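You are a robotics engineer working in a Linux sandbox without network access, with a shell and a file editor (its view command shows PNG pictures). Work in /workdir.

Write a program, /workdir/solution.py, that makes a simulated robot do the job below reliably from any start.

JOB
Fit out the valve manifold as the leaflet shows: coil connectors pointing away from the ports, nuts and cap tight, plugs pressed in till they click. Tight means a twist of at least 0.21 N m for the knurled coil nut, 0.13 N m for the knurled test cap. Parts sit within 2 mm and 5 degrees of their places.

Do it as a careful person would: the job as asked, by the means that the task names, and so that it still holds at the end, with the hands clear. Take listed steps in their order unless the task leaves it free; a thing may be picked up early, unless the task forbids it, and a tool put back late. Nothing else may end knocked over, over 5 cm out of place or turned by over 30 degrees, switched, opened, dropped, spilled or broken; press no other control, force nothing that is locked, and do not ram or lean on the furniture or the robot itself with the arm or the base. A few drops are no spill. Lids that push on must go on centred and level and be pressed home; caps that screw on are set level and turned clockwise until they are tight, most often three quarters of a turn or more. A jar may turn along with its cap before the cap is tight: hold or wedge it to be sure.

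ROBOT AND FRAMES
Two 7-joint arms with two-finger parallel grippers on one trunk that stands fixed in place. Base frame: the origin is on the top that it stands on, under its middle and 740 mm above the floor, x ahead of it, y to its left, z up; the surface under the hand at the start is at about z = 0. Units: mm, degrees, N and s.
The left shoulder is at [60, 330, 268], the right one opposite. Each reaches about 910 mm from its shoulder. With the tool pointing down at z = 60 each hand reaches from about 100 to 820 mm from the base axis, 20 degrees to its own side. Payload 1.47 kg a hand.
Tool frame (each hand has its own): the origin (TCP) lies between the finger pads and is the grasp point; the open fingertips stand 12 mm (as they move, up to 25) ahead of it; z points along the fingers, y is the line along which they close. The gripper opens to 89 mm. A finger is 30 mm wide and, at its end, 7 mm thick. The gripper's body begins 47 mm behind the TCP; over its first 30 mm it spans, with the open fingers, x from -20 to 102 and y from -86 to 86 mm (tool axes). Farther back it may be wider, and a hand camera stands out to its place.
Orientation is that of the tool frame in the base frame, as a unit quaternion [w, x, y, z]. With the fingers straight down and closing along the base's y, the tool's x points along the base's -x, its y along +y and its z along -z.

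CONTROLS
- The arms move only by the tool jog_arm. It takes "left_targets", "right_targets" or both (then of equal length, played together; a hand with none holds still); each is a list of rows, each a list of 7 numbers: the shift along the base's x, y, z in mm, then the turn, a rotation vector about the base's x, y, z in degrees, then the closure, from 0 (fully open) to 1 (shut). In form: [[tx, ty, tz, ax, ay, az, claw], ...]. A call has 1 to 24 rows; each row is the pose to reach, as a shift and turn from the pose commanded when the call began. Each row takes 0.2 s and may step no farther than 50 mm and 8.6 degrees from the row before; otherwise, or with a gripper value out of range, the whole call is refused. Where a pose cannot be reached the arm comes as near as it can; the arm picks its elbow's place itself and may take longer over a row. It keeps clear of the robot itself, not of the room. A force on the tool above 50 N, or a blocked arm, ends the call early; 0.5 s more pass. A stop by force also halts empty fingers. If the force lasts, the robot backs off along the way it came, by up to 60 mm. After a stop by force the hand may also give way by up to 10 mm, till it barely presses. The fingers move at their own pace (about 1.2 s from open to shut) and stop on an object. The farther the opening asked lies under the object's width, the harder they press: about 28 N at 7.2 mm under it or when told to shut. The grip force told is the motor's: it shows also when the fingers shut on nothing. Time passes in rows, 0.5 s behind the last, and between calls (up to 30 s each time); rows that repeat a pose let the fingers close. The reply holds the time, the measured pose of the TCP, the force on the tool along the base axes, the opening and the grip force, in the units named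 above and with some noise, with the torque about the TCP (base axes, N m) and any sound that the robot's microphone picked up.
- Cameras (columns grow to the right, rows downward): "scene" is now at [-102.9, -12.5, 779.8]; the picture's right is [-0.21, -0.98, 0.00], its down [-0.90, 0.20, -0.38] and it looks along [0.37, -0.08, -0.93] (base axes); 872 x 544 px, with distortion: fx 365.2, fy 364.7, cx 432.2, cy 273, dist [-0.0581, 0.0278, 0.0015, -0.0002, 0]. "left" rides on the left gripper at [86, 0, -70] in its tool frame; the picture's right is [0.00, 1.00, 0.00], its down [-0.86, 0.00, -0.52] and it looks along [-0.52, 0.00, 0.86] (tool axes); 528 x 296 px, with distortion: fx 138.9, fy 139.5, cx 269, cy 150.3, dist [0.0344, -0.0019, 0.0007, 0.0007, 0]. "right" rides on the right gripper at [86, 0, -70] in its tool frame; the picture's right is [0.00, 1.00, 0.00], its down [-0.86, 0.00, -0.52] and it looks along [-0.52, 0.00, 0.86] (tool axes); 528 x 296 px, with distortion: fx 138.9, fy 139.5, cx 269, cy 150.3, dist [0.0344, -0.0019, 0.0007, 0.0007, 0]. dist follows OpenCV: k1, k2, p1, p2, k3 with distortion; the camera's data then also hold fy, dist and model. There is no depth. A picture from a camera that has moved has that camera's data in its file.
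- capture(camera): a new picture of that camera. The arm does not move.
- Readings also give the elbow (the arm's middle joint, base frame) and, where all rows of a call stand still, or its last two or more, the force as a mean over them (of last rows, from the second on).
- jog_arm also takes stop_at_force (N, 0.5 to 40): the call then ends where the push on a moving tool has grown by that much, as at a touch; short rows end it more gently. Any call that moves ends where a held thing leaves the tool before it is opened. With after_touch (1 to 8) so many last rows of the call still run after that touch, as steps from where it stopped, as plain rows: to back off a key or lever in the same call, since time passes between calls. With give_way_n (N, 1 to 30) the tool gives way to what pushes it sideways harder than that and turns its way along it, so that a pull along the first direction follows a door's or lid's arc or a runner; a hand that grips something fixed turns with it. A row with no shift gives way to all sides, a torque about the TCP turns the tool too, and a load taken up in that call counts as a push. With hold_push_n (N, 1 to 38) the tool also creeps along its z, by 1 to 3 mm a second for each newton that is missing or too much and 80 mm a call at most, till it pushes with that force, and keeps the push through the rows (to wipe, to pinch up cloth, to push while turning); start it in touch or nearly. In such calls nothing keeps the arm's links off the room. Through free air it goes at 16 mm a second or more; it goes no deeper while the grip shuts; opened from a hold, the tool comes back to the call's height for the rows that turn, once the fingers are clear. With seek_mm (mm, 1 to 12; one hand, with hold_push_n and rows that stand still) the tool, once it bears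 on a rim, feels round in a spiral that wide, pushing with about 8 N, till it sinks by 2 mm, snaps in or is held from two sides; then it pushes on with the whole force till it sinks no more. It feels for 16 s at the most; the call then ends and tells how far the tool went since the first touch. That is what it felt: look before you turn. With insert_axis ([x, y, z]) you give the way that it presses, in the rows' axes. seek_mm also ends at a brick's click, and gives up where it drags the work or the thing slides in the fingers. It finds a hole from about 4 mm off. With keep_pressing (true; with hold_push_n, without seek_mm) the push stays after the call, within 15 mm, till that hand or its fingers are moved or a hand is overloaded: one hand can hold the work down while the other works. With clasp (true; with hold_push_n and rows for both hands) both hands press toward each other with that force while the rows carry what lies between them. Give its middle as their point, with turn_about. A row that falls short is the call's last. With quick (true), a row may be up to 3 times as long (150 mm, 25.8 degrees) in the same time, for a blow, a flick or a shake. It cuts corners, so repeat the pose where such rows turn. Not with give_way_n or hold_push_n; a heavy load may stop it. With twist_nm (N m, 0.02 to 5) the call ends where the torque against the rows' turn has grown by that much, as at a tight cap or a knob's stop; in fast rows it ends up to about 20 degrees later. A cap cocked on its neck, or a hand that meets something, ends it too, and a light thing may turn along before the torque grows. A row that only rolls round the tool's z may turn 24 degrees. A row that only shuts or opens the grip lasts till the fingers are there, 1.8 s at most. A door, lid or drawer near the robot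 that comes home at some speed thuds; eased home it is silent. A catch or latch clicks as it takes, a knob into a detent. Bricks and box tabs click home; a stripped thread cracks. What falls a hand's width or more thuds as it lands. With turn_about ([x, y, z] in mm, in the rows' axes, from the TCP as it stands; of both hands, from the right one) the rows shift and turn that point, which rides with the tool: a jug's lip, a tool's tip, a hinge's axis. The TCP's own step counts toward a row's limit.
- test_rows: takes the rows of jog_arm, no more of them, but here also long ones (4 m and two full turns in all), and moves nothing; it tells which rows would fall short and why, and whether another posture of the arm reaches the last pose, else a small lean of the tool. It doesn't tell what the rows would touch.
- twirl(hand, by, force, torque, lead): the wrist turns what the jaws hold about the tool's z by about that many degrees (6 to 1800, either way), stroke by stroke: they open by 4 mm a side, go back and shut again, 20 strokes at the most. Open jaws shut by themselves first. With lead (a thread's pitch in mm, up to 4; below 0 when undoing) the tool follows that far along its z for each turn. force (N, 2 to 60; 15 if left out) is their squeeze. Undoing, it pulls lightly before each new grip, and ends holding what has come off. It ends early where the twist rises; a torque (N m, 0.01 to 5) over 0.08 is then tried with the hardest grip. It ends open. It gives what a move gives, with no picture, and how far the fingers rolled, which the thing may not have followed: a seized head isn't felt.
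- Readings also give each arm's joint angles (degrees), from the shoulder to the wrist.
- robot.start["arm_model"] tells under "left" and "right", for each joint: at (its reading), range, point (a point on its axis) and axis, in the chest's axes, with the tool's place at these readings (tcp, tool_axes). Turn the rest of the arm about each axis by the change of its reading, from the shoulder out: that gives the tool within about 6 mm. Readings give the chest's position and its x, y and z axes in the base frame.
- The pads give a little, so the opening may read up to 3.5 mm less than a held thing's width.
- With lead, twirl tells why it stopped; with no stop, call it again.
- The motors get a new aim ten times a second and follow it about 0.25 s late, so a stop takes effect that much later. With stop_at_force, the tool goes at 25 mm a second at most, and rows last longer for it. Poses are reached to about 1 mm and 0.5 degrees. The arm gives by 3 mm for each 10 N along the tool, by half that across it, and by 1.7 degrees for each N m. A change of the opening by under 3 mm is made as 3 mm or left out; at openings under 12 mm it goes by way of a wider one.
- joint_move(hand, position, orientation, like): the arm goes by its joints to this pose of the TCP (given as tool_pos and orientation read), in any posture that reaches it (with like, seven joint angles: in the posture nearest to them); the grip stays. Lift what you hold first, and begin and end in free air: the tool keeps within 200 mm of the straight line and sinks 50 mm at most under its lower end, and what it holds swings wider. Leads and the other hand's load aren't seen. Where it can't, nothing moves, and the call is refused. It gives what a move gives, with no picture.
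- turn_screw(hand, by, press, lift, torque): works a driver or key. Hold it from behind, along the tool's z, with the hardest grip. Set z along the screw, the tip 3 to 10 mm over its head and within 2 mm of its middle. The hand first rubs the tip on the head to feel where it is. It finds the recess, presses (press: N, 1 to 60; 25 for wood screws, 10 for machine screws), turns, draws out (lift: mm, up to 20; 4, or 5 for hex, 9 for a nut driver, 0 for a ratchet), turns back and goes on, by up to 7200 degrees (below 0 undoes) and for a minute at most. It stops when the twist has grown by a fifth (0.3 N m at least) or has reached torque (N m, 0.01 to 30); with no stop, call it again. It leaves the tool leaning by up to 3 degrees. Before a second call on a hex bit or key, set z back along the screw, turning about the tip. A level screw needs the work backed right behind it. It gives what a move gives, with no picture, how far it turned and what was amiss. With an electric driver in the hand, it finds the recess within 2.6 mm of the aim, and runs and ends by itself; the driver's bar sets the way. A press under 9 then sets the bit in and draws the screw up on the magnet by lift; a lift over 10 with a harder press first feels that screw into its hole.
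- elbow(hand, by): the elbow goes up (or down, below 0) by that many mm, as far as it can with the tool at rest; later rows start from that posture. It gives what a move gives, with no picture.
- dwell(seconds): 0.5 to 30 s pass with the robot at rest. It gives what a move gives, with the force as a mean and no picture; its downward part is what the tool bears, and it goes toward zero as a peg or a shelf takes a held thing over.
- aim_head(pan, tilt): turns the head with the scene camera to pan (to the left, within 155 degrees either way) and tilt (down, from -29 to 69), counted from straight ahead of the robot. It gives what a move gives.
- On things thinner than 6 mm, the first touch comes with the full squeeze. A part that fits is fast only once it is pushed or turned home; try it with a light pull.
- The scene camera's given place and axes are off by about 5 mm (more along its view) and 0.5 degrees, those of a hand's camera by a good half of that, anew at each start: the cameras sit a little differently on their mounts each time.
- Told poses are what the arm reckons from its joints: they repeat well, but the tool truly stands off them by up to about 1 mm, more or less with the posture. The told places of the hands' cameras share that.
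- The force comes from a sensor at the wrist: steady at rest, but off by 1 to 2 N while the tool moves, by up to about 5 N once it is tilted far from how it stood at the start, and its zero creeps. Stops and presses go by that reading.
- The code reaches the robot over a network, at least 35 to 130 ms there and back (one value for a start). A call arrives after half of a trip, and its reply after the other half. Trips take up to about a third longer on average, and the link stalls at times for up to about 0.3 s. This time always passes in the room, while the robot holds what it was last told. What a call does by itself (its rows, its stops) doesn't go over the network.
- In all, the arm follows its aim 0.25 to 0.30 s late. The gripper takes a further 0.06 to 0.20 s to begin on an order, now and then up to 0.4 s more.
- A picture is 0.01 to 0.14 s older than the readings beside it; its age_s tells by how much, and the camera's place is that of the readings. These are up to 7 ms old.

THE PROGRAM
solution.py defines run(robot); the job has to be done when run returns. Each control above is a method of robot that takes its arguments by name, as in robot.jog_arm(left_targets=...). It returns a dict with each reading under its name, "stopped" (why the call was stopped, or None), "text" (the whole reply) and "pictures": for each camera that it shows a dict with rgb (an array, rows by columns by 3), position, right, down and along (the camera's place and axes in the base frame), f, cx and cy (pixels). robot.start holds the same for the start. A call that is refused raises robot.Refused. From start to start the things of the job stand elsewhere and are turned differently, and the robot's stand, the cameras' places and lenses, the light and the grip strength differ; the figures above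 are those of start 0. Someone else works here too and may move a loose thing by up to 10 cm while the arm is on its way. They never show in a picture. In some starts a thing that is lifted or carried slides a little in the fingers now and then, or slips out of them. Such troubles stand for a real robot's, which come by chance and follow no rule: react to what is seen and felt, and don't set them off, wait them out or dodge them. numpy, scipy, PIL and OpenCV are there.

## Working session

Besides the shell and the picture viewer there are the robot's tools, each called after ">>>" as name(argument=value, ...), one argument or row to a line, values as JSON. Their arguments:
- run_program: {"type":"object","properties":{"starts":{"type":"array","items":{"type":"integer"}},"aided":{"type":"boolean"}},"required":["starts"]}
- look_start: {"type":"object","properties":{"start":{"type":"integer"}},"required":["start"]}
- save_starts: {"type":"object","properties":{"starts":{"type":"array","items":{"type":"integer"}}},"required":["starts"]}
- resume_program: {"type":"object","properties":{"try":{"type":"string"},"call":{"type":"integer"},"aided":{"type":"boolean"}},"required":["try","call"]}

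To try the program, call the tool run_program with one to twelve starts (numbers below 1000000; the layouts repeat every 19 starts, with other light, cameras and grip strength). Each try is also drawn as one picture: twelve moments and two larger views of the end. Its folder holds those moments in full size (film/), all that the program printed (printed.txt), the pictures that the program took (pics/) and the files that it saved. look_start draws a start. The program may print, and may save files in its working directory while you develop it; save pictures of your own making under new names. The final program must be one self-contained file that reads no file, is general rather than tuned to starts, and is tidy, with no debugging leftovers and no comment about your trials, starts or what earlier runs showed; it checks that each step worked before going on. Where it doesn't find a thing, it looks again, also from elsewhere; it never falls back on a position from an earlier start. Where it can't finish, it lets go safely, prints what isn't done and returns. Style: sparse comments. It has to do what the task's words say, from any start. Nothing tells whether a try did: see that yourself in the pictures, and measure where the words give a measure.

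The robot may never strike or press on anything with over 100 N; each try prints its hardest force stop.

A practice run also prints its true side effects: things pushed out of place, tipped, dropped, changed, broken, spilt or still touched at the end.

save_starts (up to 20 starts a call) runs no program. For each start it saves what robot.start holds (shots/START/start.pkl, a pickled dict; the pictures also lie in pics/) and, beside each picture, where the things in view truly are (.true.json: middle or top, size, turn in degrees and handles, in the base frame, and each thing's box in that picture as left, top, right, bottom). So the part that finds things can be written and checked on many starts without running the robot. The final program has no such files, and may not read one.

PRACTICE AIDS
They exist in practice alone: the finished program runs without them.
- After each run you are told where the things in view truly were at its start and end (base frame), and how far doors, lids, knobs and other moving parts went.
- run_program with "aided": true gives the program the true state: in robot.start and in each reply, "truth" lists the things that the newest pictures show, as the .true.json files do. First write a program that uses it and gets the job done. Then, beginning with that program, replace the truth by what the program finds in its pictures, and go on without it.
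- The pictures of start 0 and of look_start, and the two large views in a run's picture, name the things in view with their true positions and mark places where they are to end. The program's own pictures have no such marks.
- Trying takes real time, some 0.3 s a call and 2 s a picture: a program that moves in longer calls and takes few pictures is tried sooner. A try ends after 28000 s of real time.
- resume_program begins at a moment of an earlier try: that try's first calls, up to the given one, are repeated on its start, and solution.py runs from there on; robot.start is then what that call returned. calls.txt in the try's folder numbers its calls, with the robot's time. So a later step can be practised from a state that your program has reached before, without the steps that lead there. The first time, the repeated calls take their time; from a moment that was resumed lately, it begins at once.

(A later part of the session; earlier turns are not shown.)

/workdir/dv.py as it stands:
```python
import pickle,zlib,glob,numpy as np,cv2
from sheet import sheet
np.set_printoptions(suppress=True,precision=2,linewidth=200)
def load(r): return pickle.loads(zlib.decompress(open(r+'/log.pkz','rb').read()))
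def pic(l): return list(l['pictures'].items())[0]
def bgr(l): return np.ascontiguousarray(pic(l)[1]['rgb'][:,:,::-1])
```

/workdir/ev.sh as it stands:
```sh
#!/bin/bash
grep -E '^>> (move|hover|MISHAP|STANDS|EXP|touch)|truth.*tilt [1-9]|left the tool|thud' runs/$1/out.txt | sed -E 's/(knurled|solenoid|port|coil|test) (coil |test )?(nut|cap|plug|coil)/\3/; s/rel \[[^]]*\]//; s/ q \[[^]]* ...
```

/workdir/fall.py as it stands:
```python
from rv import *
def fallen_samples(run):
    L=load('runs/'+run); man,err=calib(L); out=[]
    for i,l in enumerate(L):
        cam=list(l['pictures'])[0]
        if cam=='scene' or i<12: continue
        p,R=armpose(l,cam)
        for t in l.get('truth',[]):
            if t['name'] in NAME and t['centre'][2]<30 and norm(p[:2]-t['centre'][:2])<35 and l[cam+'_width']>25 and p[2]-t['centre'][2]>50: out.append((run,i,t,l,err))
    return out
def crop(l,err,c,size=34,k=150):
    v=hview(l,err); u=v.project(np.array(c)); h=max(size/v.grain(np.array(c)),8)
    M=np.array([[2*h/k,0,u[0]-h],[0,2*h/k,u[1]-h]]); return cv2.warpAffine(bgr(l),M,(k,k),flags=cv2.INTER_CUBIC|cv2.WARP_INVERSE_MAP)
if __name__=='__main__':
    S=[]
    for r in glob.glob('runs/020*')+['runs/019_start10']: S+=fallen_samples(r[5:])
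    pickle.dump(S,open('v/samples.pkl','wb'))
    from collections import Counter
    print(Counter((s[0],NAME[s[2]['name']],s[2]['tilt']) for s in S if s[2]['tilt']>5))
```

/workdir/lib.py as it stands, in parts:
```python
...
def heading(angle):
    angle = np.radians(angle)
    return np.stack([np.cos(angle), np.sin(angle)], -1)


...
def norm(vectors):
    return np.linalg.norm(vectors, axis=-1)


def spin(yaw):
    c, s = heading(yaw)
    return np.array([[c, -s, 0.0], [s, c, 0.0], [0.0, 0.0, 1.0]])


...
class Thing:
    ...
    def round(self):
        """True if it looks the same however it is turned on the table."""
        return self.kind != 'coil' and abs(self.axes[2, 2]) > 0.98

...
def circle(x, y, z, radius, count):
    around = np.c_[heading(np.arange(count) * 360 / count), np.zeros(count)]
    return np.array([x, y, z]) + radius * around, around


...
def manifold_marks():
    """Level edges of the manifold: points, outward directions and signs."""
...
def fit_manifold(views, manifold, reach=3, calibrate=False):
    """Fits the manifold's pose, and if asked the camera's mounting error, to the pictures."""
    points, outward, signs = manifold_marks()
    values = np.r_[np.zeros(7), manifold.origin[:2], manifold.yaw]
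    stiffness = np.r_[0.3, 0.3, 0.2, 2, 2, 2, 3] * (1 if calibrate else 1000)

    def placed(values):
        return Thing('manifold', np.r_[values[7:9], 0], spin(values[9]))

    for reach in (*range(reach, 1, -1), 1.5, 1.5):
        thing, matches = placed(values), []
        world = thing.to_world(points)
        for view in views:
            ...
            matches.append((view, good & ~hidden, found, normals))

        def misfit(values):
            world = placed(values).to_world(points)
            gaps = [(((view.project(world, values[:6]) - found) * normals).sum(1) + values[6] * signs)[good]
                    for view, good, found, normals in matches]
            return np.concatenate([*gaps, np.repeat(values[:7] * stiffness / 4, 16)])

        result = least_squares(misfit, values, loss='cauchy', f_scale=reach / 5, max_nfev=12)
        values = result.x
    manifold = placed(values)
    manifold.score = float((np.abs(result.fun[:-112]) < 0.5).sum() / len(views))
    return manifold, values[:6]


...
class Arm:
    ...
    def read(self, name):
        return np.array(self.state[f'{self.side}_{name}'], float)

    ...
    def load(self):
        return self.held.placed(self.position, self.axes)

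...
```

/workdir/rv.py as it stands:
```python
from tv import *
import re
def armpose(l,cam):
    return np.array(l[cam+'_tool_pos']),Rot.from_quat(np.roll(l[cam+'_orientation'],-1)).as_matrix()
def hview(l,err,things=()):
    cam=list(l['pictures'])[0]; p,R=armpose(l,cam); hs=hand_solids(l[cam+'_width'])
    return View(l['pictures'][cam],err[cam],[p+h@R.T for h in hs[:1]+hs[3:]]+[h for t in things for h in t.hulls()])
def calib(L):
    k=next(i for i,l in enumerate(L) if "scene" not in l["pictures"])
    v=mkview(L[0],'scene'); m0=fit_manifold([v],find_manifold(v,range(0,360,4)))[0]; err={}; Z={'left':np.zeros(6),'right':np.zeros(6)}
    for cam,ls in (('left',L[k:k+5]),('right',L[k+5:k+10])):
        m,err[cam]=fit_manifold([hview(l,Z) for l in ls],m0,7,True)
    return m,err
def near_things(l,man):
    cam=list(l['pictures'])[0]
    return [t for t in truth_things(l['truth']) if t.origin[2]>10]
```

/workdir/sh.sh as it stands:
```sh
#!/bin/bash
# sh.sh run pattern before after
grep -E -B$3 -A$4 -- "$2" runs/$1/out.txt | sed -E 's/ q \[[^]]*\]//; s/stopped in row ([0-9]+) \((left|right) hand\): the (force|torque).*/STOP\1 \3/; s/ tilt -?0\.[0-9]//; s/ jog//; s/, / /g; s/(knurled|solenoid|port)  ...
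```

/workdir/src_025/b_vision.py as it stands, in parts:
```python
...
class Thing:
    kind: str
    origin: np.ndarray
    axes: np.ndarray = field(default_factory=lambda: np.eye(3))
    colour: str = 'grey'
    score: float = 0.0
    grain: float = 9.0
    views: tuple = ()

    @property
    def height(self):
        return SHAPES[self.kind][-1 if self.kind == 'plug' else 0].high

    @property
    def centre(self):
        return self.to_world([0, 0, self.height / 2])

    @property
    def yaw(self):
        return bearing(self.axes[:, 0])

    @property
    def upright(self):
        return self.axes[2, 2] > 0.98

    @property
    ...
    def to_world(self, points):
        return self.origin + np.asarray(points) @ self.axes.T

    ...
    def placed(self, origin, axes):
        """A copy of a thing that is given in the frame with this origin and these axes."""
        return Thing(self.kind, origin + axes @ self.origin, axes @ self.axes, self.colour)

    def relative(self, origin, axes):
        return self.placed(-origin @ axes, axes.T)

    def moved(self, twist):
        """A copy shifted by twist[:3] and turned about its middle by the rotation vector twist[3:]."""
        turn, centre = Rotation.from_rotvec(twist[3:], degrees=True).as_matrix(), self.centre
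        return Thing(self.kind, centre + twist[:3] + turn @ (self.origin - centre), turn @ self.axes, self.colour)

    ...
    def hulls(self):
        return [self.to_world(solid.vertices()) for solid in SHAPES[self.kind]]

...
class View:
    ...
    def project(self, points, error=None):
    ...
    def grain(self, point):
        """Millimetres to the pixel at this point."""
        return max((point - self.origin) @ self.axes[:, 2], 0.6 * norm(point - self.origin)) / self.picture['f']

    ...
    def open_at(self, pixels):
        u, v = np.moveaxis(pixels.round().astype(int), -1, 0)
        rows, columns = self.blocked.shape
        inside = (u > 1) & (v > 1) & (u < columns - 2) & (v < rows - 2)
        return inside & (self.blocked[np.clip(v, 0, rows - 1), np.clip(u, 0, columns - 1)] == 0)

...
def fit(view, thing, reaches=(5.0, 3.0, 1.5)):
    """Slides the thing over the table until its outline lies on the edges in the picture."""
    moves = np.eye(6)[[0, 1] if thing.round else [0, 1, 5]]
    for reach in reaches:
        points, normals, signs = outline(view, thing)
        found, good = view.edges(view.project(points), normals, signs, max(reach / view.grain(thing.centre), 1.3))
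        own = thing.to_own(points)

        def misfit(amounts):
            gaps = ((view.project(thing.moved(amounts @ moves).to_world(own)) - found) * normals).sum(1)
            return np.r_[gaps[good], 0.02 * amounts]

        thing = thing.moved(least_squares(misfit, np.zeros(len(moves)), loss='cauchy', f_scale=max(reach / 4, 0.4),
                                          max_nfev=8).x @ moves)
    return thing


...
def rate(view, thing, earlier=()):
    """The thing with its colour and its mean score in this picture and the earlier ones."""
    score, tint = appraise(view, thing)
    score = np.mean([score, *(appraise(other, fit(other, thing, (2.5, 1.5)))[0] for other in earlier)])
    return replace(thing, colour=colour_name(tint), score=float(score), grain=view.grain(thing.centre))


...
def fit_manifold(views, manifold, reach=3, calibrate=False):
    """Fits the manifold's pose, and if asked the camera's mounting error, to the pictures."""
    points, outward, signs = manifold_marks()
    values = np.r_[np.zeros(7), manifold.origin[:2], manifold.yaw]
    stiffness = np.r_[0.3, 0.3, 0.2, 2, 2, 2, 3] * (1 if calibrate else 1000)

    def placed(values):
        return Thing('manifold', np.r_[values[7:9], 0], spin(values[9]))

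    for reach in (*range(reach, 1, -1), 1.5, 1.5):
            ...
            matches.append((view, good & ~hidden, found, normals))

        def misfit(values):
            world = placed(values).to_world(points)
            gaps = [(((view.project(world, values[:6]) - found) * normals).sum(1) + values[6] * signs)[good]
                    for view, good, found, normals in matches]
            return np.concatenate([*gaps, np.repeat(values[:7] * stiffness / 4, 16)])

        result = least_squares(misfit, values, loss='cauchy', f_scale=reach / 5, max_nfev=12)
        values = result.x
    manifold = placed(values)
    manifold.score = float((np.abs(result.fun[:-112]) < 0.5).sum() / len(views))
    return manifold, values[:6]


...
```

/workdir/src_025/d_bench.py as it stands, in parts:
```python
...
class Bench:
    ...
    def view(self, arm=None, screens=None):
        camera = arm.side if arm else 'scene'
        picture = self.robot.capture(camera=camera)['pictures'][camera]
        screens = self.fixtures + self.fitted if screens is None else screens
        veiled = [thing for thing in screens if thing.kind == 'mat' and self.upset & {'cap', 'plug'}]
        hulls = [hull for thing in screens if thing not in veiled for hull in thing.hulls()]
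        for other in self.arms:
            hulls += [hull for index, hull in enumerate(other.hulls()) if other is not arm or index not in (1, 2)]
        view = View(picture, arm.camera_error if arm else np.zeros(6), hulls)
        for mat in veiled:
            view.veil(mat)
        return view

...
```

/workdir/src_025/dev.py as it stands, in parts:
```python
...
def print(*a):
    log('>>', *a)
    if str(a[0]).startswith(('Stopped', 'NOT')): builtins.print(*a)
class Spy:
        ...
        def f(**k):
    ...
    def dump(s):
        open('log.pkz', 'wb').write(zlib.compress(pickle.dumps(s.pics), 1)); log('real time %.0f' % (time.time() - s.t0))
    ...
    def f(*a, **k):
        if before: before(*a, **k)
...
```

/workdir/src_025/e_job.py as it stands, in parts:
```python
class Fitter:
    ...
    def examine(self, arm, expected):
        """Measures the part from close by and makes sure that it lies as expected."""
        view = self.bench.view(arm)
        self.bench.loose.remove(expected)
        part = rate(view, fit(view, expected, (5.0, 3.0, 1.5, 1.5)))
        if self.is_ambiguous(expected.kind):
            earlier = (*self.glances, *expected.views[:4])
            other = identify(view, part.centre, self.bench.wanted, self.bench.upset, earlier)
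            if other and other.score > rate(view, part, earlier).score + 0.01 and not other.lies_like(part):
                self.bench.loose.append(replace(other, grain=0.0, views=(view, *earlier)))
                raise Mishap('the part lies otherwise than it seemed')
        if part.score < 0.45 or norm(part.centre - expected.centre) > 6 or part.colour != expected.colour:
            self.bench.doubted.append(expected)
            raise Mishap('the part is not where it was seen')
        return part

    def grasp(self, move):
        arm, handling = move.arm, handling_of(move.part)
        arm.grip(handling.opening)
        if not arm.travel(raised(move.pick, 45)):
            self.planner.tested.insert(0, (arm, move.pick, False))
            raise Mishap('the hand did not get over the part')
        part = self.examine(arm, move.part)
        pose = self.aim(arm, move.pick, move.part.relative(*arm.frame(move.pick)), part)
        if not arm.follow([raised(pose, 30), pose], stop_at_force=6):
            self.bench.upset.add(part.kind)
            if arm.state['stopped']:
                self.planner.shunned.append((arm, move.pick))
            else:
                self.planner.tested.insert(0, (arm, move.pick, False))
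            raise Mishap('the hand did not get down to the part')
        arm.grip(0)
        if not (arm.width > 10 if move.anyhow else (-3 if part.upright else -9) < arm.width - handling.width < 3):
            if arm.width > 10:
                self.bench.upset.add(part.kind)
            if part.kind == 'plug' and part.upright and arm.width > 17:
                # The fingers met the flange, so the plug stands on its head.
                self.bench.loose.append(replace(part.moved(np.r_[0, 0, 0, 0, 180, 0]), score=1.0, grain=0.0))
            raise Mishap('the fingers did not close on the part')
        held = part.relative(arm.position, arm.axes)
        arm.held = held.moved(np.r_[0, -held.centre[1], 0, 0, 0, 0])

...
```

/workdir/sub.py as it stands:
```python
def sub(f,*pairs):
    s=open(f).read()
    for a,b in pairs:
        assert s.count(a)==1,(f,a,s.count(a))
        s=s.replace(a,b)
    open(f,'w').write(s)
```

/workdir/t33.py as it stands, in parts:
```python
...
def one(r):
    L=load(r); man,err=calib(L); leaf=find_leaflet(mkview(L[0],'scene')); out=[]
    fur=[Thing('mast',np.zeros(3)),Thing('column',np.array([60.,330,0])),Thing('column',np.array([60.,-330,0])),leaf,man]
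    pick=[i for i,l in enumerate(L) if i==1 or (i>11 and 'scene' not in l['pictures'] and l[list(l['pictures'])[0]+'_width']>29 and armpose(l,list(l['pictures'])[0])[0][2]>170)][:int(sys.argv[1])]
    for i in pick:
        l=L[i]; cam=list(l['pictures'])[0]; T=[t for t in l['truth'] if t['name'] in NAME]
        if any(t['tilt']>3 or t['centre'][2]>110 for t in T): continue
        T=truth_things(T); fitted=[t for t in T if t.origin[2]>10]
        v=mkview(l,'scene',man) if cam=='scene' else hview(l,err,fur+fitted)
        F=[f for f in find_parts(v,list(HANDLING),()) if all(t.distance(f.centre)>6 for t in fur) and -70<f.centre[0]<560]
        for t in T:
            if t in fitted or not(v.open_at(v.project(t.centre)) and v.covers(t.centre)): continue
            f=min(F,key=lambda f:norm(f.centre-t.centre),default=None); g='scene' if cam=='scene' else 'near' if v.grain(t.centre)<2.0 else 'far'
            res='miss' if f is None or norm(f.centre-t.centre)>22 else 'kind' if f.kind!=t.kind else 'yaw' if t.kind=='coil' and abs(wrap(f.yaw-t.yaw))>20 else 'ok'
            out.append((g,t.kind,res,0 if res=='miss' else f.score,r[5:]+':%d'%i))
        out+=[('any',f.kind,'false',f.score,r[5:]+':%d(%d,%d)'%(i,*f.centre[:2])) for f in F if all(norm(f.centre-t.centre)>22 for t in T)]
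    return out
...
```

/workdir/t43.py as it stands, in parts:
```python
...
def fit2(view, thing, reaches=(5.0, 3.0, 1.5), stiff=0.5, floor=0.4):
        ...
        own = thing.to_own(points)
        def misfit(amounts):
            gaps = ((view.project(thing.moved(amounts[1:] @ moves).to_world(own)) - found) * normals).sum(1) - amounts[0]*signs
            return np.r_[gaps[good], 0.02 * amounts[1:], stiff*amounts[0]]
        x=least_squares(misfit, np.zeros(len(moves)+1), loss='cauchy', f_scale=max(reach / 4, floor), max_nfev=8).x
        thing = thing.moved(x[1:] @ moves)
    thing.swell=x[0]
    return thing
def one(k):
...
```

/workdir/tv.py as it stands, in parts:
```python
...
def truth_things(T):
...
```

View /workdir/v/a.png

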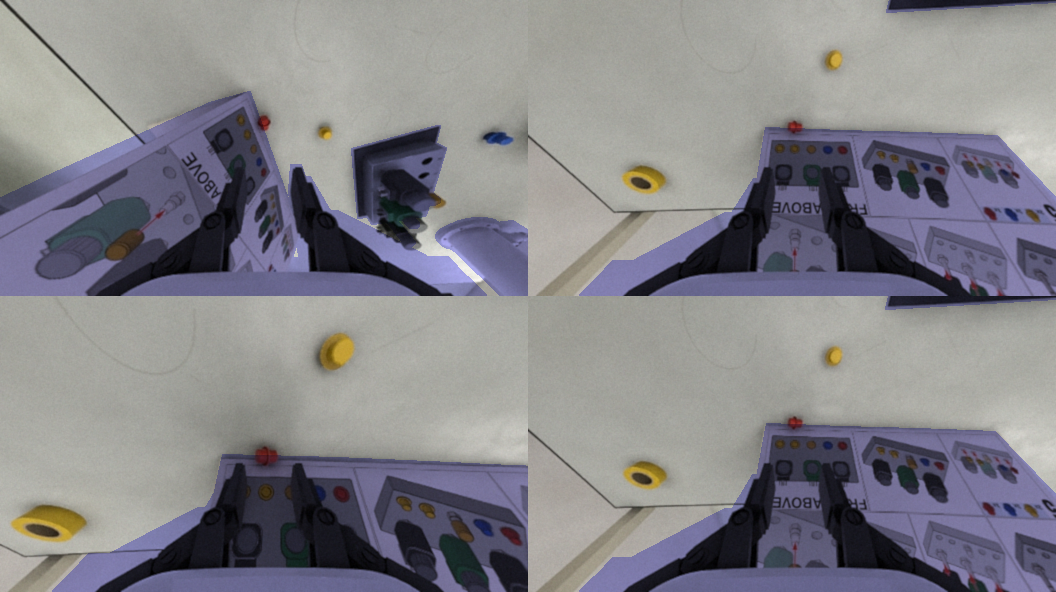

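```bash
cd /workdir && cat > e1.py <<'EOF'
from sub import sub
sub('src/b_vision.py',
('''    """Slides the thing over the table until its outline lies on the edges in the picture."""
    moves = np.eye(6)[[0, 1] if thing.round else [0, 1, 5]]
''','''    """Slides the thing over the table until its outline lies on the edges, which blur shifts toward the dark side."""
    moves = np.eye(6)[[0, 1] if thing.round else [0, 1, 5]]
'''),
("max(reach / view.grain(thing.centre), 1.3))", "max(reach / view.grain(thing.centre), 1.3) + 0.6)"),
('''        def misfit(amounts):
            gaps = ((view.project(thing.moved(amounts @ moves).to_world(own)) - found) * normals).sum(1)
            return np.r_[gaps[good], 0.02 * amounts]

        thing = thing.moved(least_squares(misfit, np.zeros(len(moves)), loss='cauchy', f_scale=max(reach / 4, 0.4),
                                          max_nfev=8).x @ moves)
''','''        def misfit(values):
            blur, amounts = values[0], values[1:]
            gaps = ((view.project(thing.moved(amounts @ moves).to_world(own)) - found) * normals).sum(1)
            return np.r_[(gaps - blur * signs)[good], 0.02 * amounts, 2 * (blur - 0.4)]

        result = least_squares(misfit, np.zeros(len(moves) + 1), loss='cauchy', f_scale=max(reach / 4, 0.8), max_nfev=8)
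        thing = thing.moved(result.x[1:] @ moves)
'''))
sub('src/d_bench.py',
('''    @property
    def wanted(self):
''','''    @property
    def screens(self):
        """What hides the table in a picture; the blank margin at the leaflet's foot does not."""
        return [replace(thing, origin=thing.to_world([0, 0, 16 * (thing.kind == 'leaflet')]))
                for thing in self.fixtures + self.fitted]

    @property
    def wanted(self):
'''),
("screens = self.fixtures + self.fitted if screens is None else screens","screens = self.screens if screens is None else screens"))
sub('src/e_job.py',
('''        part = rate(view, fit(view, expected, (5.0, 3.0, 1.5, 1.5)))
''','''        part = rate(view, fit(view, expected, (5.0, 3.0, 1.5, 1.5)))
        if part.score < 0.45 and view.open_at(view.project(np.vstack(expected.hulls()))).mean() < 0.75:
            return expected
'''),
('''"""Measures the part from close by and makes sure that it lies as expected."""''','''"""Measures the part from close by, unless it is hidden there, and makes sure that it lies as expected."""'''),
('''        if not (arm.width > 10 if move.anyhow else (-3 if part.upright else -9) < arm.width - handling.width < 3):
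''','''        # A coil that stands askew between the pads reads too wide.
        least, most = (-3, 0.7 if part.kind == 'coil' else 3) if part.upright else (-9, 3)
        if not (arm.width > 10 if move.anyhow else least < arm.width - handling.width < most):
'''))
EOF
python e1.py && ./build.sh dev x5.py && sed -i 's/for EXTRA,f in (.*$/for EXTRA,f in ((0,lambda:fit(v,s,R)),):/' t43.py && python t43.py && sed -i "s/leaf,man\]; *$/leaf,man]/; s/,leaf,man\]/,replace(leaf,origin=leaf.to_world([0,0,16])),man,replace(man,kind='mat')]/" t33.py && grep -n "fur=" t33.py && cat tv.py | head -30
```

```text
1571 solution.py
coil 123
  mean [ 0.04  0.06 -0.01  0.    0.8 ] sd [1.02 0.93 0.55 0.   0.04] max [3.27 2.42 1.77 0.   0.85]
nut 128
  mean [ 0.45 -0.08  0.    0.    0.82] sd [1.04 0.85 0.   0.   0.02] max [2.66 2.09 0.   0.   0.86]
cap 35
  mean [0.63 0.32 0.   0.   0.75] sd [0.88 0.85 0.   0.   0.06] max [2.37 1.76 0.   0.   0.81]
plug 124
  mean [ 0.53 -0.11  0.    0.    0.76] sd [0.8  1.01 0.   0.   0.04] max [2.55 2.54 0.   0.   0.83]
9:    fur=[Thing('mast',np.zeros(3)),Thing('column',np.array([60.,330,0])),Thing('column',np.array([60.,-330,0])),replace(leaf,origin=leaf.to_world([0,0,16])),man,replace(man,kind='mat')]
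from dv import *
import lib,json,sys,time
from lib import *
from scipy.spatial.transform import Rotation as Rot
NAME={'solenoid coil':'coil','knurled coil nut':'nut','knurled test cap':'cap','port plug':'plug'}
def truth_things(T):
    out=[]
    for t in T:
        if t['name'] in NAME:
            k=NAME[t['name']]; o=np.array([*t['centre'][:2],t['foot_top_z'][0]]); ax=spin(t['yaw']+90)
            if k=='coil': o=o-9.5*ax[:,0]
            out.append(Thing(k,o,ax))
    return out
def robot_screens():
    return [cylinder(78,0,12,60,y).vertices() for y in(330,-330)]+[cylinder(52,z,z+100,60,y).vertices() for y in(330,-330) for z in (0,100,200)]+[cylinder(52,0,50).vertices(),Solid(5,0,30,22,0,0,330).vertices()]
def mkview(l,cam,man=None,err=np.zeros(6)):
    sc=robot_screens()+(man.hulls() if man else [])
    if cam!='scene':
        R=Rot.from_quat(np.roll(l[cam+'_orientation'],-1)).as_matrix(); p=np.array(l[cam+'_tool_pos'])
        hs=hand_solids(l[cam+'_width']); sc+=[p+h@R.T for h in hs[:1]+hs[3:]]
    return View(l['pictures'][cam],err,sc)
def draw(v,things,k=2,box=None):
    im=np.ascontiguousarray(v.picture['rgb'][:,:,::-1]).copy(); im[v.blocked>0]=im[v.blocked>0]*np.array([1,.8,.8])
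    im=cv2.resize(im,None,fx=k,fy=k,interpolation=cv2.INTER_CUBIC)
    for t in things:
        for u in v.project(outline(v,t)[0]): cv2.circle(im,tuple(np.round(u*k+(k-1)/2).astype(int).tolist()),0,(0,0,255),-1)
        u=v.project(t.centre)*k; cv2.putText(im,'%s%s%.2f'%(t.colour[:4],t.kind[:2],t.score),(int(u[0])+12,int(u[1])),0,.4,(255,0,0))
    return im
def compare(F,T,tag,v):
    s=[]
```

```bash
cd /workdir && sed -i "s/(man.hulls() if man else \[\])/(man.hulls()+replace(man,kind='mat').hulls() if man else [])/" tv.py && cat src_025/[a-e]_*.py > v/old.py && timeout 280 python t33.py 6 v/old.py | cut -c1-200; echo; timeout 280 python t33.py 6 | cut -c1-200
```

```text
any coil {'false': 7} [51 52 58 67]
any nut {'false': 33} [51 51 58 68]
any plug {'false': 5} [51 52 66 69]
far cap {'ok': 25, 'kind': 4} [75 77 81 85]
far coil {'ok': 20, 'yaw': 4, 'kind': 1, 'miss': 2} [73 79 84 87]
far nut {'ok': 40, 'miss': 2} [78 81 84 87]
far plug {'ok': 38, 'miss': 2, 'kind': 9} [56 66 72 79]
near cap {'ok': 23, 'kind': 1} [57 62 76 81] 022_start2:12kind
near coil {'ok': 87, 'yaw': 8, 'kind': 2} [70 75 80 83] 020_start17:20yaw 020_start2:12yaw 020_start0:21yaw 020_start14:12yaw 022_start4:12kind 022_start12:15yaw 022_start12:16yaw 022_start13:15kind 0
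near nut {'ok': 36} [64 79 83 86]
near plug {'ok': 54, 'kind': 1} [58 66 71 80] 020_start2:19kind
scene cap {'ok': 21, 'miss': 3} [73 74 79 81]
scene coil {'ok': 57, 'yaw': 5, 'miss': 5, 'kind': 2} [69 75 81 83]
scene nut {'ok': 65, 'miss': 4} [62 79 82 86]
scene plug {'ok': 83} [63 66 74 81]

any coil {'false': 7} [51 51 57 67]
any nut {'false': 36} [50 51 58 72]
any plug {'false': 8} [50 52 56 70]
far cap {'ok': 27, 'kind': 2} [75 77 80 85]
far coil {'ok': 22, 'yaw': 2, 'kind': 1, 'miss': 2} [73 79 83 86]
far nut {'ok': 40, 'miss': 2} [79 82 84 87]
far plug {'ok': 39, 'kind': 9, 'miss': 1} [64 65 74 79]
near cap {'ok': 23, 'kind': 1} [57 62 76 81] 022_start2:12kind
near coil {'ok': 86, 'yaw': 8, 'kind': 3} [69 76 80 83] 020_start17:20yaw 020_start2:12yaw 020_start0:21yaw 020_start14:12yaw 022_start4:12kind 022_start12:15yaw 022_start12:16yaw 022_start13:15kind 0
near nut {'ok': 36} [81 82 84 86]
near plug {'ok': 55} [60 68 73 80]
scene cap {'ok': 21, 'miss': 3} [73 74 79 81]
scene coil {'ok': 57, 'yaw': 5, 'miss': 5, 'kind': 2} [69 75 80 83]
scene nut {'ok': 68, 'miss': 1} [61 79 82 86]
scene plug {'ok': 80, 'kind': 3} [56 66 74 81]
```

```bash
cd /workdir && for s in 22 26; do echo == $s; ./ev.sh 025_start$s 125 | sed -n '/move cap/,$p' | grep -v '^touch'; done; for s in 14 20 19 21 29 32 35 36; do echo $s $(grep -c 'EXP slip' runs/025_start$s/out.txt) $(grep -c 'left the tool' runs/025_start$s/out.txt) $(grep MISHAP runs/025_start$s/out.txt | cut -c11- | sort | uniq -c | tr -s ' '); done
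```

```text
== 22
move cap yellow right 0.54 [315.8 285.7 28 166 0 ] [232.8 51.6 79.3 166 0 ] 112 True 
hover cap yellow 0.72 [316.7 287.3 9.5] up=[0 0 1.] yaw 0 [0.9 1.6 0 ]
 truth cap [232, 50, 131] yaw 142 tilt 1 [122, 141]
move plug red right 1.69 [169 -300.3 41.5 180 -25 ] [383.9 -144 41.5 207.5 -25 ] 0 False 
hover plug red 0.75 [160.4 -302.1 11.5] up=[0 0 1.] yaw 0 [-1.7 0 0 ]
move plug red right 0.25 [380.2 -149.8 37.5 138 0 ] [233.8 125.1 63.5 138 0 ] 0 True 
hover plug red 0.81 [381.3 -149.8 11.5] up=[0 0 1.] yaw 0 [1.1 -0 0 ]
move plug blue right 0.41 [313 -313.3 37.5 124 0 ] [233.7 90.6 63.5 110 0 ] 0 True 
hover plug blue 0.81 [314 -314.2 11.5] up=[0 0 1.] yaw 0 [1 -0.9 0 ]
move plug yellow left 1.58 [116.3 39.3 40.1 263.3 -12 ] [231 8.4 66.1 110.5 -12 ] 0 True 
hover plug yellow 0.71 [113 39.6 11.5] up=[0 0 1.] yaw 0 [0.1 0.5 0 ]
 truth plug [233, 11, 121] yaw -121 tilt 1 [109, 133]
move plug yellow left 0.26 [263.2 -100.8 37.5 208 0 ] [232.9 -23.1 63.5 236 0 ] 0 True 
hover plug yellow 0.67 [263.5 -101.4 11.5] up=[0 0 1.] yaw 0 [0.3 -0.6 0 ]
 truth plug [232, -23, 125] yaw 175 tilt 1 [113, 136]
== 26
move cap yellow right 0.54 [332.2 209.4 28 194 0 ] [233.9 -150.1 79.3 194 0 ] 112 True 
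hover cap yellow 0.76 [332.3 208.4 9.5] up=[0 0 1.] yaw 0 [0.1 -0.9 0 ]
move plug red right 0.4 [160.9 -142.2 37.5 152 0 ] [234.2 -75.8 63.5 152 0 ] 0 True 
hover plug red 0.82 [162 -141.8 11.5] up=[0 0 1.] yaw 0 [1.1 0.4 0 ]
 truth plug [233, -76, 124] yaw -71 tilt 1 [113, 136]
move plug blue right 0.4 [387 -352.8 37.5 124 0 ] [233.7 -111 63.5 124 0 ] 0 True 
hover plug blue 0.82 [387 -353.6 11.5] up=[0 0 1.] yaw 0 [0 -0.9 0 ]
 truth plug [233, -110, 123] yaw -60 tilt 1 [111, 135]
move plug yellow right 0.39 [296.6 -308.9 37.5 138 0 ] [233.5 -189.7 63.5 138 0 ] 0 True 
hover plug yellow 0.72 [296.5 -309.4 11.5] up=[0 0 1.] yaw 0 [-0.1 -0.5 0 ]
MISHAP the fingers did not close on the part
move plug yellow right 1.48 [241.4 -306.9 40.1 180 -12 ] [382.3 32.6 40.1 180 -12 ] 0 False 
hover plug yellow 0.74 [236.2 -307.4 11.5] up=[0 0 1.] yaw 0 [-1.8 -0.1 0 ]
move plug yellow right 0.39 [380.8 30 37.5 138 0 ] [233.5 -189.7 63.5 138 0 ] 0 True 
hover plug yellow 0.72 [381.1 29.9 11.5] up=[0 0 1.] yaw 0 [0.3 -0.1 0 ]
move plug yellow right 1.49 [60.8 -155.5 40.1 152.5 -12 ] [231.3 -220.9 66.1 277 -12 ] 0 True 
hover plug yellow 0.73 [59.7 -158.4 11.5] up=[0 0 1.] yaw 0 [0.5 0.2 0 ]
 truth plug [234, -224, 121] yaw -99 tilt 1 [109, 133]
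14 0 0 1 the part is not where it was seen
20 0 0 1 the hand did not get over the part
19 0 3 2 the manifold is not where it was 3 the part slipped out of the fingers
21 0 0 1 the part is not where it was seen
29 0 0 1 the hand did not get over the part 1 the hand did not get to its place 1 the part is not where it was seen
32 0 2 1 the part is not where it was seen 2 the part slipped out of the fingers
35 0 1 3 the part lies otherwise than it seemed 1 the part slipped out of the fingers
36 0 0 1 the part is not where it was seen
```

```bash
cd /workdir && ./sh.sh 025_start19 'manifold is not where' 8 3 170; ./sh.sh 025_start20 'did not get' 6 6 170;  ./sh.sh 025_start29 'did not get' 7 6 170
```

```text
#110 l t220 [319.6 -130.0 174.8] yaw -145.4 F [-0.4 0.2 -0.2] Mz 0.0 w 27.1    
#111 l t223 [292.1 14.2 150.5] yaw -93.7 F [-0.3 0.2 -0.2] Mz 0.0 w 27.1    
#112 capture left pic 30
   truth coil [300.0 12.0 65.0] rel [  7.9  -2.2 -85.5] yaw -91.0 tilt 0 [43.0 87.0]
   truth coil nut [292.0 16.0 130.0] rel [ -0.1   1.8 -20.5] yaw -82.0 tilt 1 [122.0 138.0]
#113 l t228 [319.4 641.1 250.3] yaw -130.1 F [-0.5 0.3 -0.3] Mz 0.0 w 27.1    
#114 head {'pan': 0 'tilt': 64}
#115 capture scene pic 31
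>> MISHAP the manifold is not where it was
#116 test l every row is in reach
#117 l t233 [380.2 359.2 47.1] yaw -174.7 F [-0.4 0.4 -0.3] Mz 0.01 w 27.1    
#118 l t235 [380.5 359.2 28.0] yaw -174.7 F [-0.5 0.3 0.5] Mz 0.01 w 27.1 {'stop_at_force': 4}  STOP2 force
--
#428 l t986 [159.6 -117.4 37.9] yaw 158.1 F [0.1 0.4 0.3] Mz 0.01 w 28.8 {'stop_at_force': 6}   
#429 l t987 [159.6 -117.4 37.7] yaw 158.1 F [0.07 0.36 0.44] Mz 0.01 w 14.8    
#430 l t990 [233.3 -88.0 149.7] yaw -177.3 F [0.1 0.3 0.4] Mz 0.01 w 14.8    
#431 capture left pic 67
   truth plug [232.0 -88.0 124.0] rel [ -1.3   0.  -25.7] yaw -173.0 tilt 0 [112.0 135.0]
#432 l t995 [320.2 639.5 249.6] yaw -130.5 F [0.1 0.4 0.3] Mz 0.0 w 14.8    
#433 head {'pan': 0 'tilt': 64}
#434 capture scene pic 68
>> MISHAP the manifold is not where it was
#435 test l every row is in reach
#436 l t1001 [299.8 270.4 58.3] yaw 166.1 F [0.0 0.3 0.2] Mz 0.01 w 14.8    
#437 l t1003 [301.0 270.2 37.7] yaw 166.2 F [-0.2 0.7 1.8] Mz 0.02 w 14.8 {'stop_at_force': 4}  STOP2 force
#229 capture right pic 35
   truth coil nut [221.0 151.0 8.0] rel [  -9.7   -0.1 -167.6] yaw -111.0 tilt 0 [0.0 16.0]
   loose yellca(357,86)0.78 bluepl(134,-200)0.78 yellpl(178,-268)0.67 greynu(220,152)0.82 redpl(150,47)0.82 yellpl(335,133)0.70
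>> move nut grey right 0.28 [220.9 152.1  27.8 236.    0. ] [ 291.9 -111.1  114.8  320.     0. ] 280.0 True 
#230 r t578 [230.7 151.1 175.6] yaw -53.3 F [-0.5 -0.2 0.2] Mz -0.01 w 44.0    
#231 r t579 [230.7 151.1 175.6] yaw -53.3 F [-0.6 -0.1 0.3] Mz -0.01 w 44.0    
>> MISHAP the hand did not get over the part
#232 capture right pic 36
   truth coil nut [221.0 151.0 8.0] rel [  -9.7   -0.1 -167.6] yaw -111.0 tilt 0 [0.0 16.0]
   loose yellca(357,86)0.78 bluepl(134,-200)0.78 yellpl(178,-268)0.67 greynu(220,152)0.83 redpl(150,47)0.82 yellpl(335,133)0.71
#233 r t586 [320.0 -206.6 208.5] yaw -123.9 F [-0.7 0.2 0.2] Mz -0.01 w 44.0    
#234 r t591 [320.1 -640.0 249.9] yaw 130.1 F [-0.6 0.1 0.3] Mz 0.0 w 44.0    
#235 test l every row is in reach
#219 r t512 [228.1 150.0 175.3] yaw -53.2 F [0.6 -0.1 -0.1] Mz 0.0 w 42.9    
#220 capture right pic 34
   truth coil nut [220.0 151.0 8.0] rel [  -8.1    1.  -167.3] yaw 0.0 tilt 0 [0.0 16.0]
   loose redpl(401,-72)0.77 yellca(315,-417)0.66 yellpl(349,-278)0.68 bluepl(263,-215)0.75 greynu(220,150)0.83 yellca(191,273)0.66
>> move nut grey right 0.28 [220.1 150.3  27.8 236.    0. ] [ 290.9 -112.6  114.8  320.     0. ] 280.0 True 
#221 r t516 [228.1 150.0 175.3] yaw -53.2 F [0.6 0.0 -0.1] Mz 0.01 w 42.9    
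#222 r t517 [228.1 150.0 175.3] yaw -53.2 F [0.6 -0.1 0.0] Mz 0.01 w 42.9    
>> MISHAP the hand did not get over the part
#223 capture right pic 35
   truth coil nut [220.0 151.0 8.0] rel [  -8.1    1.  -167.3] yaw 0.0 tilt 0 [0.0 16.0]
   loose redpl(401,-72)0.77 yellca(315,-417)0.66 yellpl(349,-278)0.68 bluepl(263,-215)0.75 greynu(220,150)0.83 yellca(191,273)0.66
#224 r t526 [319.8 -206.7 209.1] yaw -123.9 F [0.4 -0.4 0.0] Mz 0.01 w 42.9    
#225 r t530 [319.6 -640.2 249.9] yaw 129.9 F [0.5 -0.4 -0.1] Mz 0.01 w 42.9    
#226 test l every row is in reach
--
   truth test cap [192.0 274.0 10.0] rel [ -6.8   2.7 -67. ] yaw 167.0 tilt 0 [0.0 19.0]
>> hover cap yellow 0.79 [191.3 274.1   9.5] up=[0. 0. 1.] yaw 0 [-0.8  0.   0. ]
#285 r t689 [198.3 271.0 31.9] yaw 159.7 tilt -24.9 F [0.3 -0.5 -0.3] Mz -0.04 w 37.7 {'stop_at_force': 6}   
#286 r t690 [198.5 271.1 32.4] yaw 159.8 tilt -25.2 F [-0.06 -0.25 0.26] Mz -0.04 w 21.5    
#287 r t694 [342.0 226.2 174.4] yaw -160.3 tilt -24.7 F [0.0 -0.4 -0.7] Mz -0.04 w 21.5    
#288 r t695 [341.6 223.6 174.1] yaw -158.6 tilt -24.7 F [0.1 -0.5 -0.9] Mz -0.05 w 21.5    
#289 r t696 [341.7 221.8 173.9] yaw -157.1 tilt -24.7 F [0.1 -0.4 -0.6] Mz -0.04 w 21.5    
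>> MISHAP the hand did not get to its place
#290 test r every row is in reach
#291 r t699 [344.0 155.9 52.3] yaw -120.5 tilt -24.8 F [-0.2 -0.7 -0.6] Mz -0.01 w 21.5    
#292 r t700 [344.0 157.1 32.5] yaw -120.5 tilt -24.7 F [0.0 0.0 0.5] Mz 0.0 w 21.5 {'stop_at_force': 4}  STOP2 force
#293 r t702 [344.0 157.1 32.4] yaw -120.5 tilt -24.7 F [-0.14 -0.29 0.09] Mz 0.0 w 36.8    
#294 r t704 [344.0 156.4 175.4] yaw -120.5 tilt -24.7 F [-0.22 -0.82 0.43] Mz 0.01 w 36.8    
#295 capture right pic 43
```

```bash
cd /workdir && for f in runs/024*/out.txt runs/025*/out.txt; do echo -n "${f:5:11} "; grep -E '^>> (track|calib)' $f | awk '{printf "%d ", $3}'; echo; done; cat > t45.py <<'EOF'
from fall import *
L=load('runs/'+sys.argv[1]); man,err=calib(L); ims=[]; print(man.origin,man.yaw,man.score)
for i in map(int,sys.argv[2:]):
    l=L[i]; T=[t for t in truth_things([t for t in l['truth'] if t['name'] in NAME]) if t.origin[2]>20]
    v=hview(l,err,T); F=[fit_manifold([v],man,r)[0] for r in (3,7)]; print([(f.origin[:2].round(1),round(f.yaw,1),f.score) for f in F])
    im=cv2.resize(bgr(l),None,fx=2.5,fy=2.5,interpolation=cv2.INTER_CUBIC); b=cv2.resize(v.blocked,None,fx=2.5,fy=2.5); im[b>0]=im[b>0]*np.array([1,.8,.8])
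    P=v.project(F[0].to_world(manifold_marks()[0]))
    for q in P[v.open_at(P)]: cv2.circle(im,tuple((q*2.5+.75).round().astype(int).tolist()),1,(0,0,255),-1)
    ims.append(im[100:600,330:1000])
cv2.imwrite('v/a.png',np.hstack(ims))
EOF
python t45.py 025_start19 30 67
```

```text
024_start1/ 179 171 91 164 148 118 123 90 117 106 97 69 73 
024_start23 165 153 79 72 58 78 81 59 67 61 60 52 44 
024_start25 143 130 87 74 82 116 121 90 81 84 67 70 71 
024_start27 153 156 81 98 121 104 56 137 105 89 89 71 71 
024_start3/ 168 159 68 121 52 59 60 113 81 63 64 60 48 
024_start31 167 166 81 73 73 112 129 72 86 76 62 54 52 
024_start33 174 154 64 126 74 79 94 
024_start34 157 143 44 55 40 68 70 43 61 52 55 42 58 
024_start37 168 167 119 73 70 88 79 67 79 102 96 60 55 
024_start5/ 168 168 95 58 52 65 134 146 112 104 86 71 
024_start7/ 183 170 98 93 80 117 121 141 111 97 80 110 78 
024_start9/ 169 153 74 71 123 71 91 81 63 61 59 66 40 
025_start14 162 158 69 93 54 60 94 100 69 68 55 51 49 
025_start19 152 164 75 44 47 42 55 49 64 74 66 44 62 
025_start20 153 169 94 65 83 122 141 46 121 50 95 82 76 
025_start21 177 169 137 154 146 68 134 139 106 104 92 89 80 
025_start22 164 156 79 71 63 70 90 78 69 66 51 83 59 
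025_start26 171 164 77 73 64 86 99 121 87 72 69 56 44 
025_start29 164 166 89 146 46 104 123 56 120 83 76 70 63 
025_start30 147 160 45 68 79 49 60 99 90 64 49 45 45 
025_start32 174 162 91 91 69 111 109 86 97 107 103 84 72 
025_start35 163 162 75 71 66 101 136 116 77 66 66 58 61 
025_start36 174 158 75 94 140 70 120 130 96 104 84 89 47 
025_start5/ 167 170 103 55 54 120 62 65 72 
[265.53 -49.69   0.  ] -0.2578643673711268 164.0
[(array([263.5, -48.8]), np.float64(0.1), 36.0), (array([263.4, -48.8]), np.float64(0.0), 37.0)]
[(array([265. , -47.8]), np.float64(-0.3), 35.0), (array([264.9, -47.8]), np.float64(-0.3), 33.0)]
```

View /workdir/v/a.png

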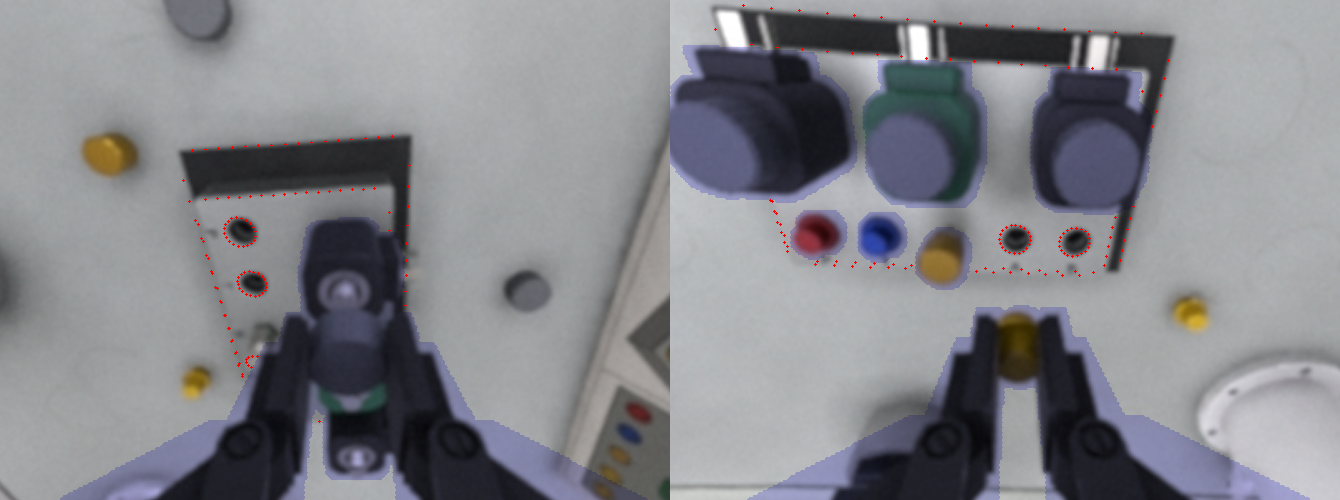

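```bash
cd /workdir && cat > t46.py <<'EOF'
from fall import *
import multiprocessing as mp
def one(r):
    L=load(r); man,err=calib(L); T=open(r+'/out.txt').read().split('\n'); out=[]
    for i,l in enumerate(T):
        if l.startswith('>> track') or 'manifold is not where' in l:
            p=[int(x) for x in re.findall(r'(?:left|right) pic (\d+)',' '.join(T[max(i-25,0):i]))][-1]
            out.append((r[5:],p,{k:v for k,v in L[p].items() if k!='text'},err,man))
    return out
if __name__=='__main__':
    S=sum(mp.Pool(2).map(one,glob.glob('runs/024*')+glob.glob('runs/025*'),1),[]); pickle.dump(S,open('v/track.pkl','wb')); print(len(S))
EOF
python t46.py; cat > t47.py <<'EOF'
from fall import *
import multiprocessing as mp, inspect
S=pickle.load(open('v/track.pkl','rb')); src=inspect.getsource(lib.fit_manifold); V=[]
base="stiffness = np.r_[0.3, 0.3, 0.2, 2, 2, 2, 3] * (1 if calibrate else 1000)"
free="stiffness = np.r_[np.array([0.3, 0.3, 0.2, 2, 2, 2]) * (1 if calibrate else 1000), 3]"
assert base in src
for subs in ([],[(base,free)],[(base,free),('f_scale=reach / 5','f_scale=max(reach / 5, .6)')],[(base,free),('f_scale=reach / 5','f_scale=max(reach / 5, .6)'),('1.5, 1.5','2, 2')],[(base,free),('f_scale=reach / 5','f_scale=max(reach / 5, 1)'),('1.5, 1.5','2, 2')]):
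    s=src.replace('    return manifold, values[:6]','    return manifold, values[:7]')
    for a,b in subs: s=s.replace(a,b)
    d=dict(lib.__dict__); exec(s,d); V.append(d['fit_manifold'])
def one(k):
    r,i,l,err,man=S[k]; T=[t for t in truth_things([t for t in l['truth'] if t['name'] in NAME]) if t.origin[2]>20]; v=hview(l,err,T); out=[]
    true=np.array([215. if man.origin[0]<240 else 265,round(man.origin[1]/50)*50,0]); P=armpose(l,list(l['pictures'])[0])[0]*[1,1,0]
    for f in V:
        m,val=max((f([v],man,r) for r in (3,7)),key=lambda x:x[0].score); out.append([*(m.to_world(P-true)-P)[:2],m.yaw,m.score,val[6]])
    return out
if __name__=='__main__':
    A=np.array(mp.Pool(2).map(one,range(len(S)))); np.set_printoptions(precision=2,suppress=True); G=np.array([s[0]+list(s[2]['pictures'])[0] for s in S])
    for j in range(A.shape[1]):
        W=np.vstack([A[G==g,j]-A[G==g,j].mean(0) for g in set(G)])
        print('mean',A[:,j].mean(0),'sd',A[:,j].std(0),'within',W.std(0)[:3],'max',np.abs(A[:,j,:3]).max(0),'score',np.percentile(A[:,j,3],[0,2,10]))
EOF
python t47.py
```

```text
255
mean [ 0.21  0.09 -0.07 81.54 -0.  ] sd [ 0.89  1.03  0.26 26.73  0.  ] within [0.38 0.41 0.16] max [2.84 2.94 1.23] score [35.  42.  51.4]
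mean [  0.3    0.1   -0.07 112.62  -0.37] sd [ 0.86  0.97  0.21 28.2   0.14] within [0.31 0.27 0.08] max [2.76 2.05 0.57] score [44.   69.32 79.  ]
mean [  0.3    0.11  -0.06 113.3   -0.37] sd [ 0.86  0.97  0.2  27.95  0.13] within [0.31 0.26 0.07] max [2.76 2.04 0.57] score [43.   71.16 80.  ]
mean [  0.31   0.11  -0.06 112.82  -0.37] sd [ 0.86  0.97  0.2  27.71  0.13] within [0.31 0.26 0.07] max [2.77 2.04 0.59] score [42. 72. 79.]
mean [  0.31   0.12  -0.06 112.89  -0.38] sd [ 0.86  0.96  0.2  27.69  0.12] within [0.31 0.26 0.07] max [2.78 2.03 0.59] score [43.   72.08 79.4 ]
```

```bash
cd /workdir && cat > e1.py <<'EOF'
from sub import sub
sub('src/b_vision.py',
("stiffness = np.r_[0.3, 0.3, 0.2, 2, 2, 2, 3] * (1 if calibrate else 1000)","stiffness = np.r_[np.array([0.3, 0.3, 0.2, 2, 2, 2]) * (1 if calibrate else 1000), 3]"),
("f_scale=reach / 5, max_nfev=12","f_scale=max(reach / 5, 0.6), max_nfev=12"),
('''"""Fits the manifold's pose, and if asked the camera's mounting error, to the pictures."""''','''"""Fits the camera's mounting error (if asked), the edges' blur and the manifold's pose to the pictures."""'''))
EOF
python e1.py; cat > t48.py <<'EOF'
# does a wrong manifold pose score below the threshold?
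from fall import *
import multiprocessing as mp
S=pickle.load(open('v/track.pkl','rb'))
def one(k):
    r,i,l,err,man=S[k]; T=[t for t in truth_things([t for t in l['truth'] if t['name'] in NAME]) if t.origin[2]>20]; rng=np.random.default_rng(k); out=[]
    for d in (3,6,10,20,40):
        tw=np.r_[d*heading(rng.uniform(0,360)),0,0,0,rng.normal(0,d/6)]; m0=Thing('manifold',man.origin+tw[:3],spin(man.yaw+tw[5]))
        v=hview(l,err,[t.relative(man.origin,man.axes).placed(m0.origin,m0.axes) if t.origin[2]<100 else t for t in T])
        m=max((fit_manifold([v],m0,r)[0] for r in (3,7)),key=lambda m:m.score); out.append((norm(m.origin-man.origin),m.score))
    return out
if __name__=='__main__':
    A=np.array(mp.Pool(2).map(one,range(0,len(S),2)))
    for j in range(5):
        bad=A[:,j,0]>4; print(j,bad.sum(),'bad scores',np.sort(A[bad,j,1])[-12:],'good low',np.sort(A[~bad,j,1])[:6])
EOF
./build.sh dev x5.py; python t48.py
```

```text
1571 solution.py
0 0 bad scores [] good low [61. 71. 72. 73. 74. 75.]
1 0 bad scores [] good low [60. 65. 70. 70. 70. 71.]
2 2 bad scores [30. 45.] good low [41. 62. 63. 63. 64. 67.]
3 113 bad scores [44. 45. 45. 46. 46. 46. 52. 54. 54. 55. 58. 70.] good low [59. 68. 73. 81. 95. 99.]
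4 128 bad scores [49. 50. 52. 59. 61. 62. 67. 67. 68. 69. 69. 71.] good low []
```

```bash
cd /workdir && cat > t49.py <<'EOF'
from fall import *
import multiprocessing as mp, inspect
S=pickle.load(open('v/track.pkl','rb'))
s=inspect.getsource(lib.fit_manifold).replace("    return manifold, values[:6]","    vis=view.open_at(view.project(world))&~hidden; ok=np.zeros(len(world),bool); ok[good&~hidden]=np.abs(result.fun[:-112])<.5; manifold.fr=[ok.sum()/vis.sum(), ok[:80].sum()/max(vis[:80].sum(),1), ok[:80].sum(), vis.sum(), values[6]]\n    return manifold, values[:6]")
d=dict(lib.__dict__); exec(s,d); fm=d['fit_manifold']
def one(k):
    r,i,l,err,man=S[k]; T=[t for t in truth_things([t for t in l['truth'] if t['name'] in NAME]) if t.origin[2]>20]; rng=np.random.default_rng(k); out=[]
    for d in (0,20,40):
        tw=np.r_[d*heading(rng.uniform(0,360)),0,0,0,rng.normal(0,d/6)]; m0=Thing('manifold',man.origin+tw[:3],spin(man.yaw+tw[5]))
        v=hview(l,err,[t.relative(man.origin,man.axes).placed(m0.origin,m0.axes) if t.origin[2]<100 else t for t in T])
        m=max((fm([v],m0,r)[0] for r in (3,7)),key=lambda m:m.score); out.append((norm(m.origin-man.origin),m.score,*m.fr))
    return out
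if __name__=='__main__':
    A=np.array(mp.Pool(2).map(one,range(0,len(S)))).reshape(-1,7); bad=A[:,0]>4; np.set_printoptions(precision=2,suppress=True)
    for j in range(1,7): print(j,'bad',np.percentile(A[bad,j],[50,90,97,100]),'good',np.percentile(A[~bad,j],[0,1,3,10,50]))
EOF
python t49.py
```

```text
1 bad [20.   47.   64.52 75.  ] good [ 29.    48.68  72.52  79.   107.  ]
2 bad [0.15 0.32 0.41 0.51] good [0.27 0.5  0.61 0.69 0.83]
3 bad [0.1  0.35 0.51 0.72] good [0.25 0.39 0.55 0.75 0.95]
4 bad [ 6.  20.1 40.  44. ] good [ 8.   10.84 13.52 20.   57.  ]
5 bad [138.   173.   194.63 224.  ] good [ 64.    66.84  91.52 101.   138.  ]
6 bad [-0.09  0.07  0.14  0.43] good [-0.77 -0.72 -0.66 -0.56 -0.34]
```

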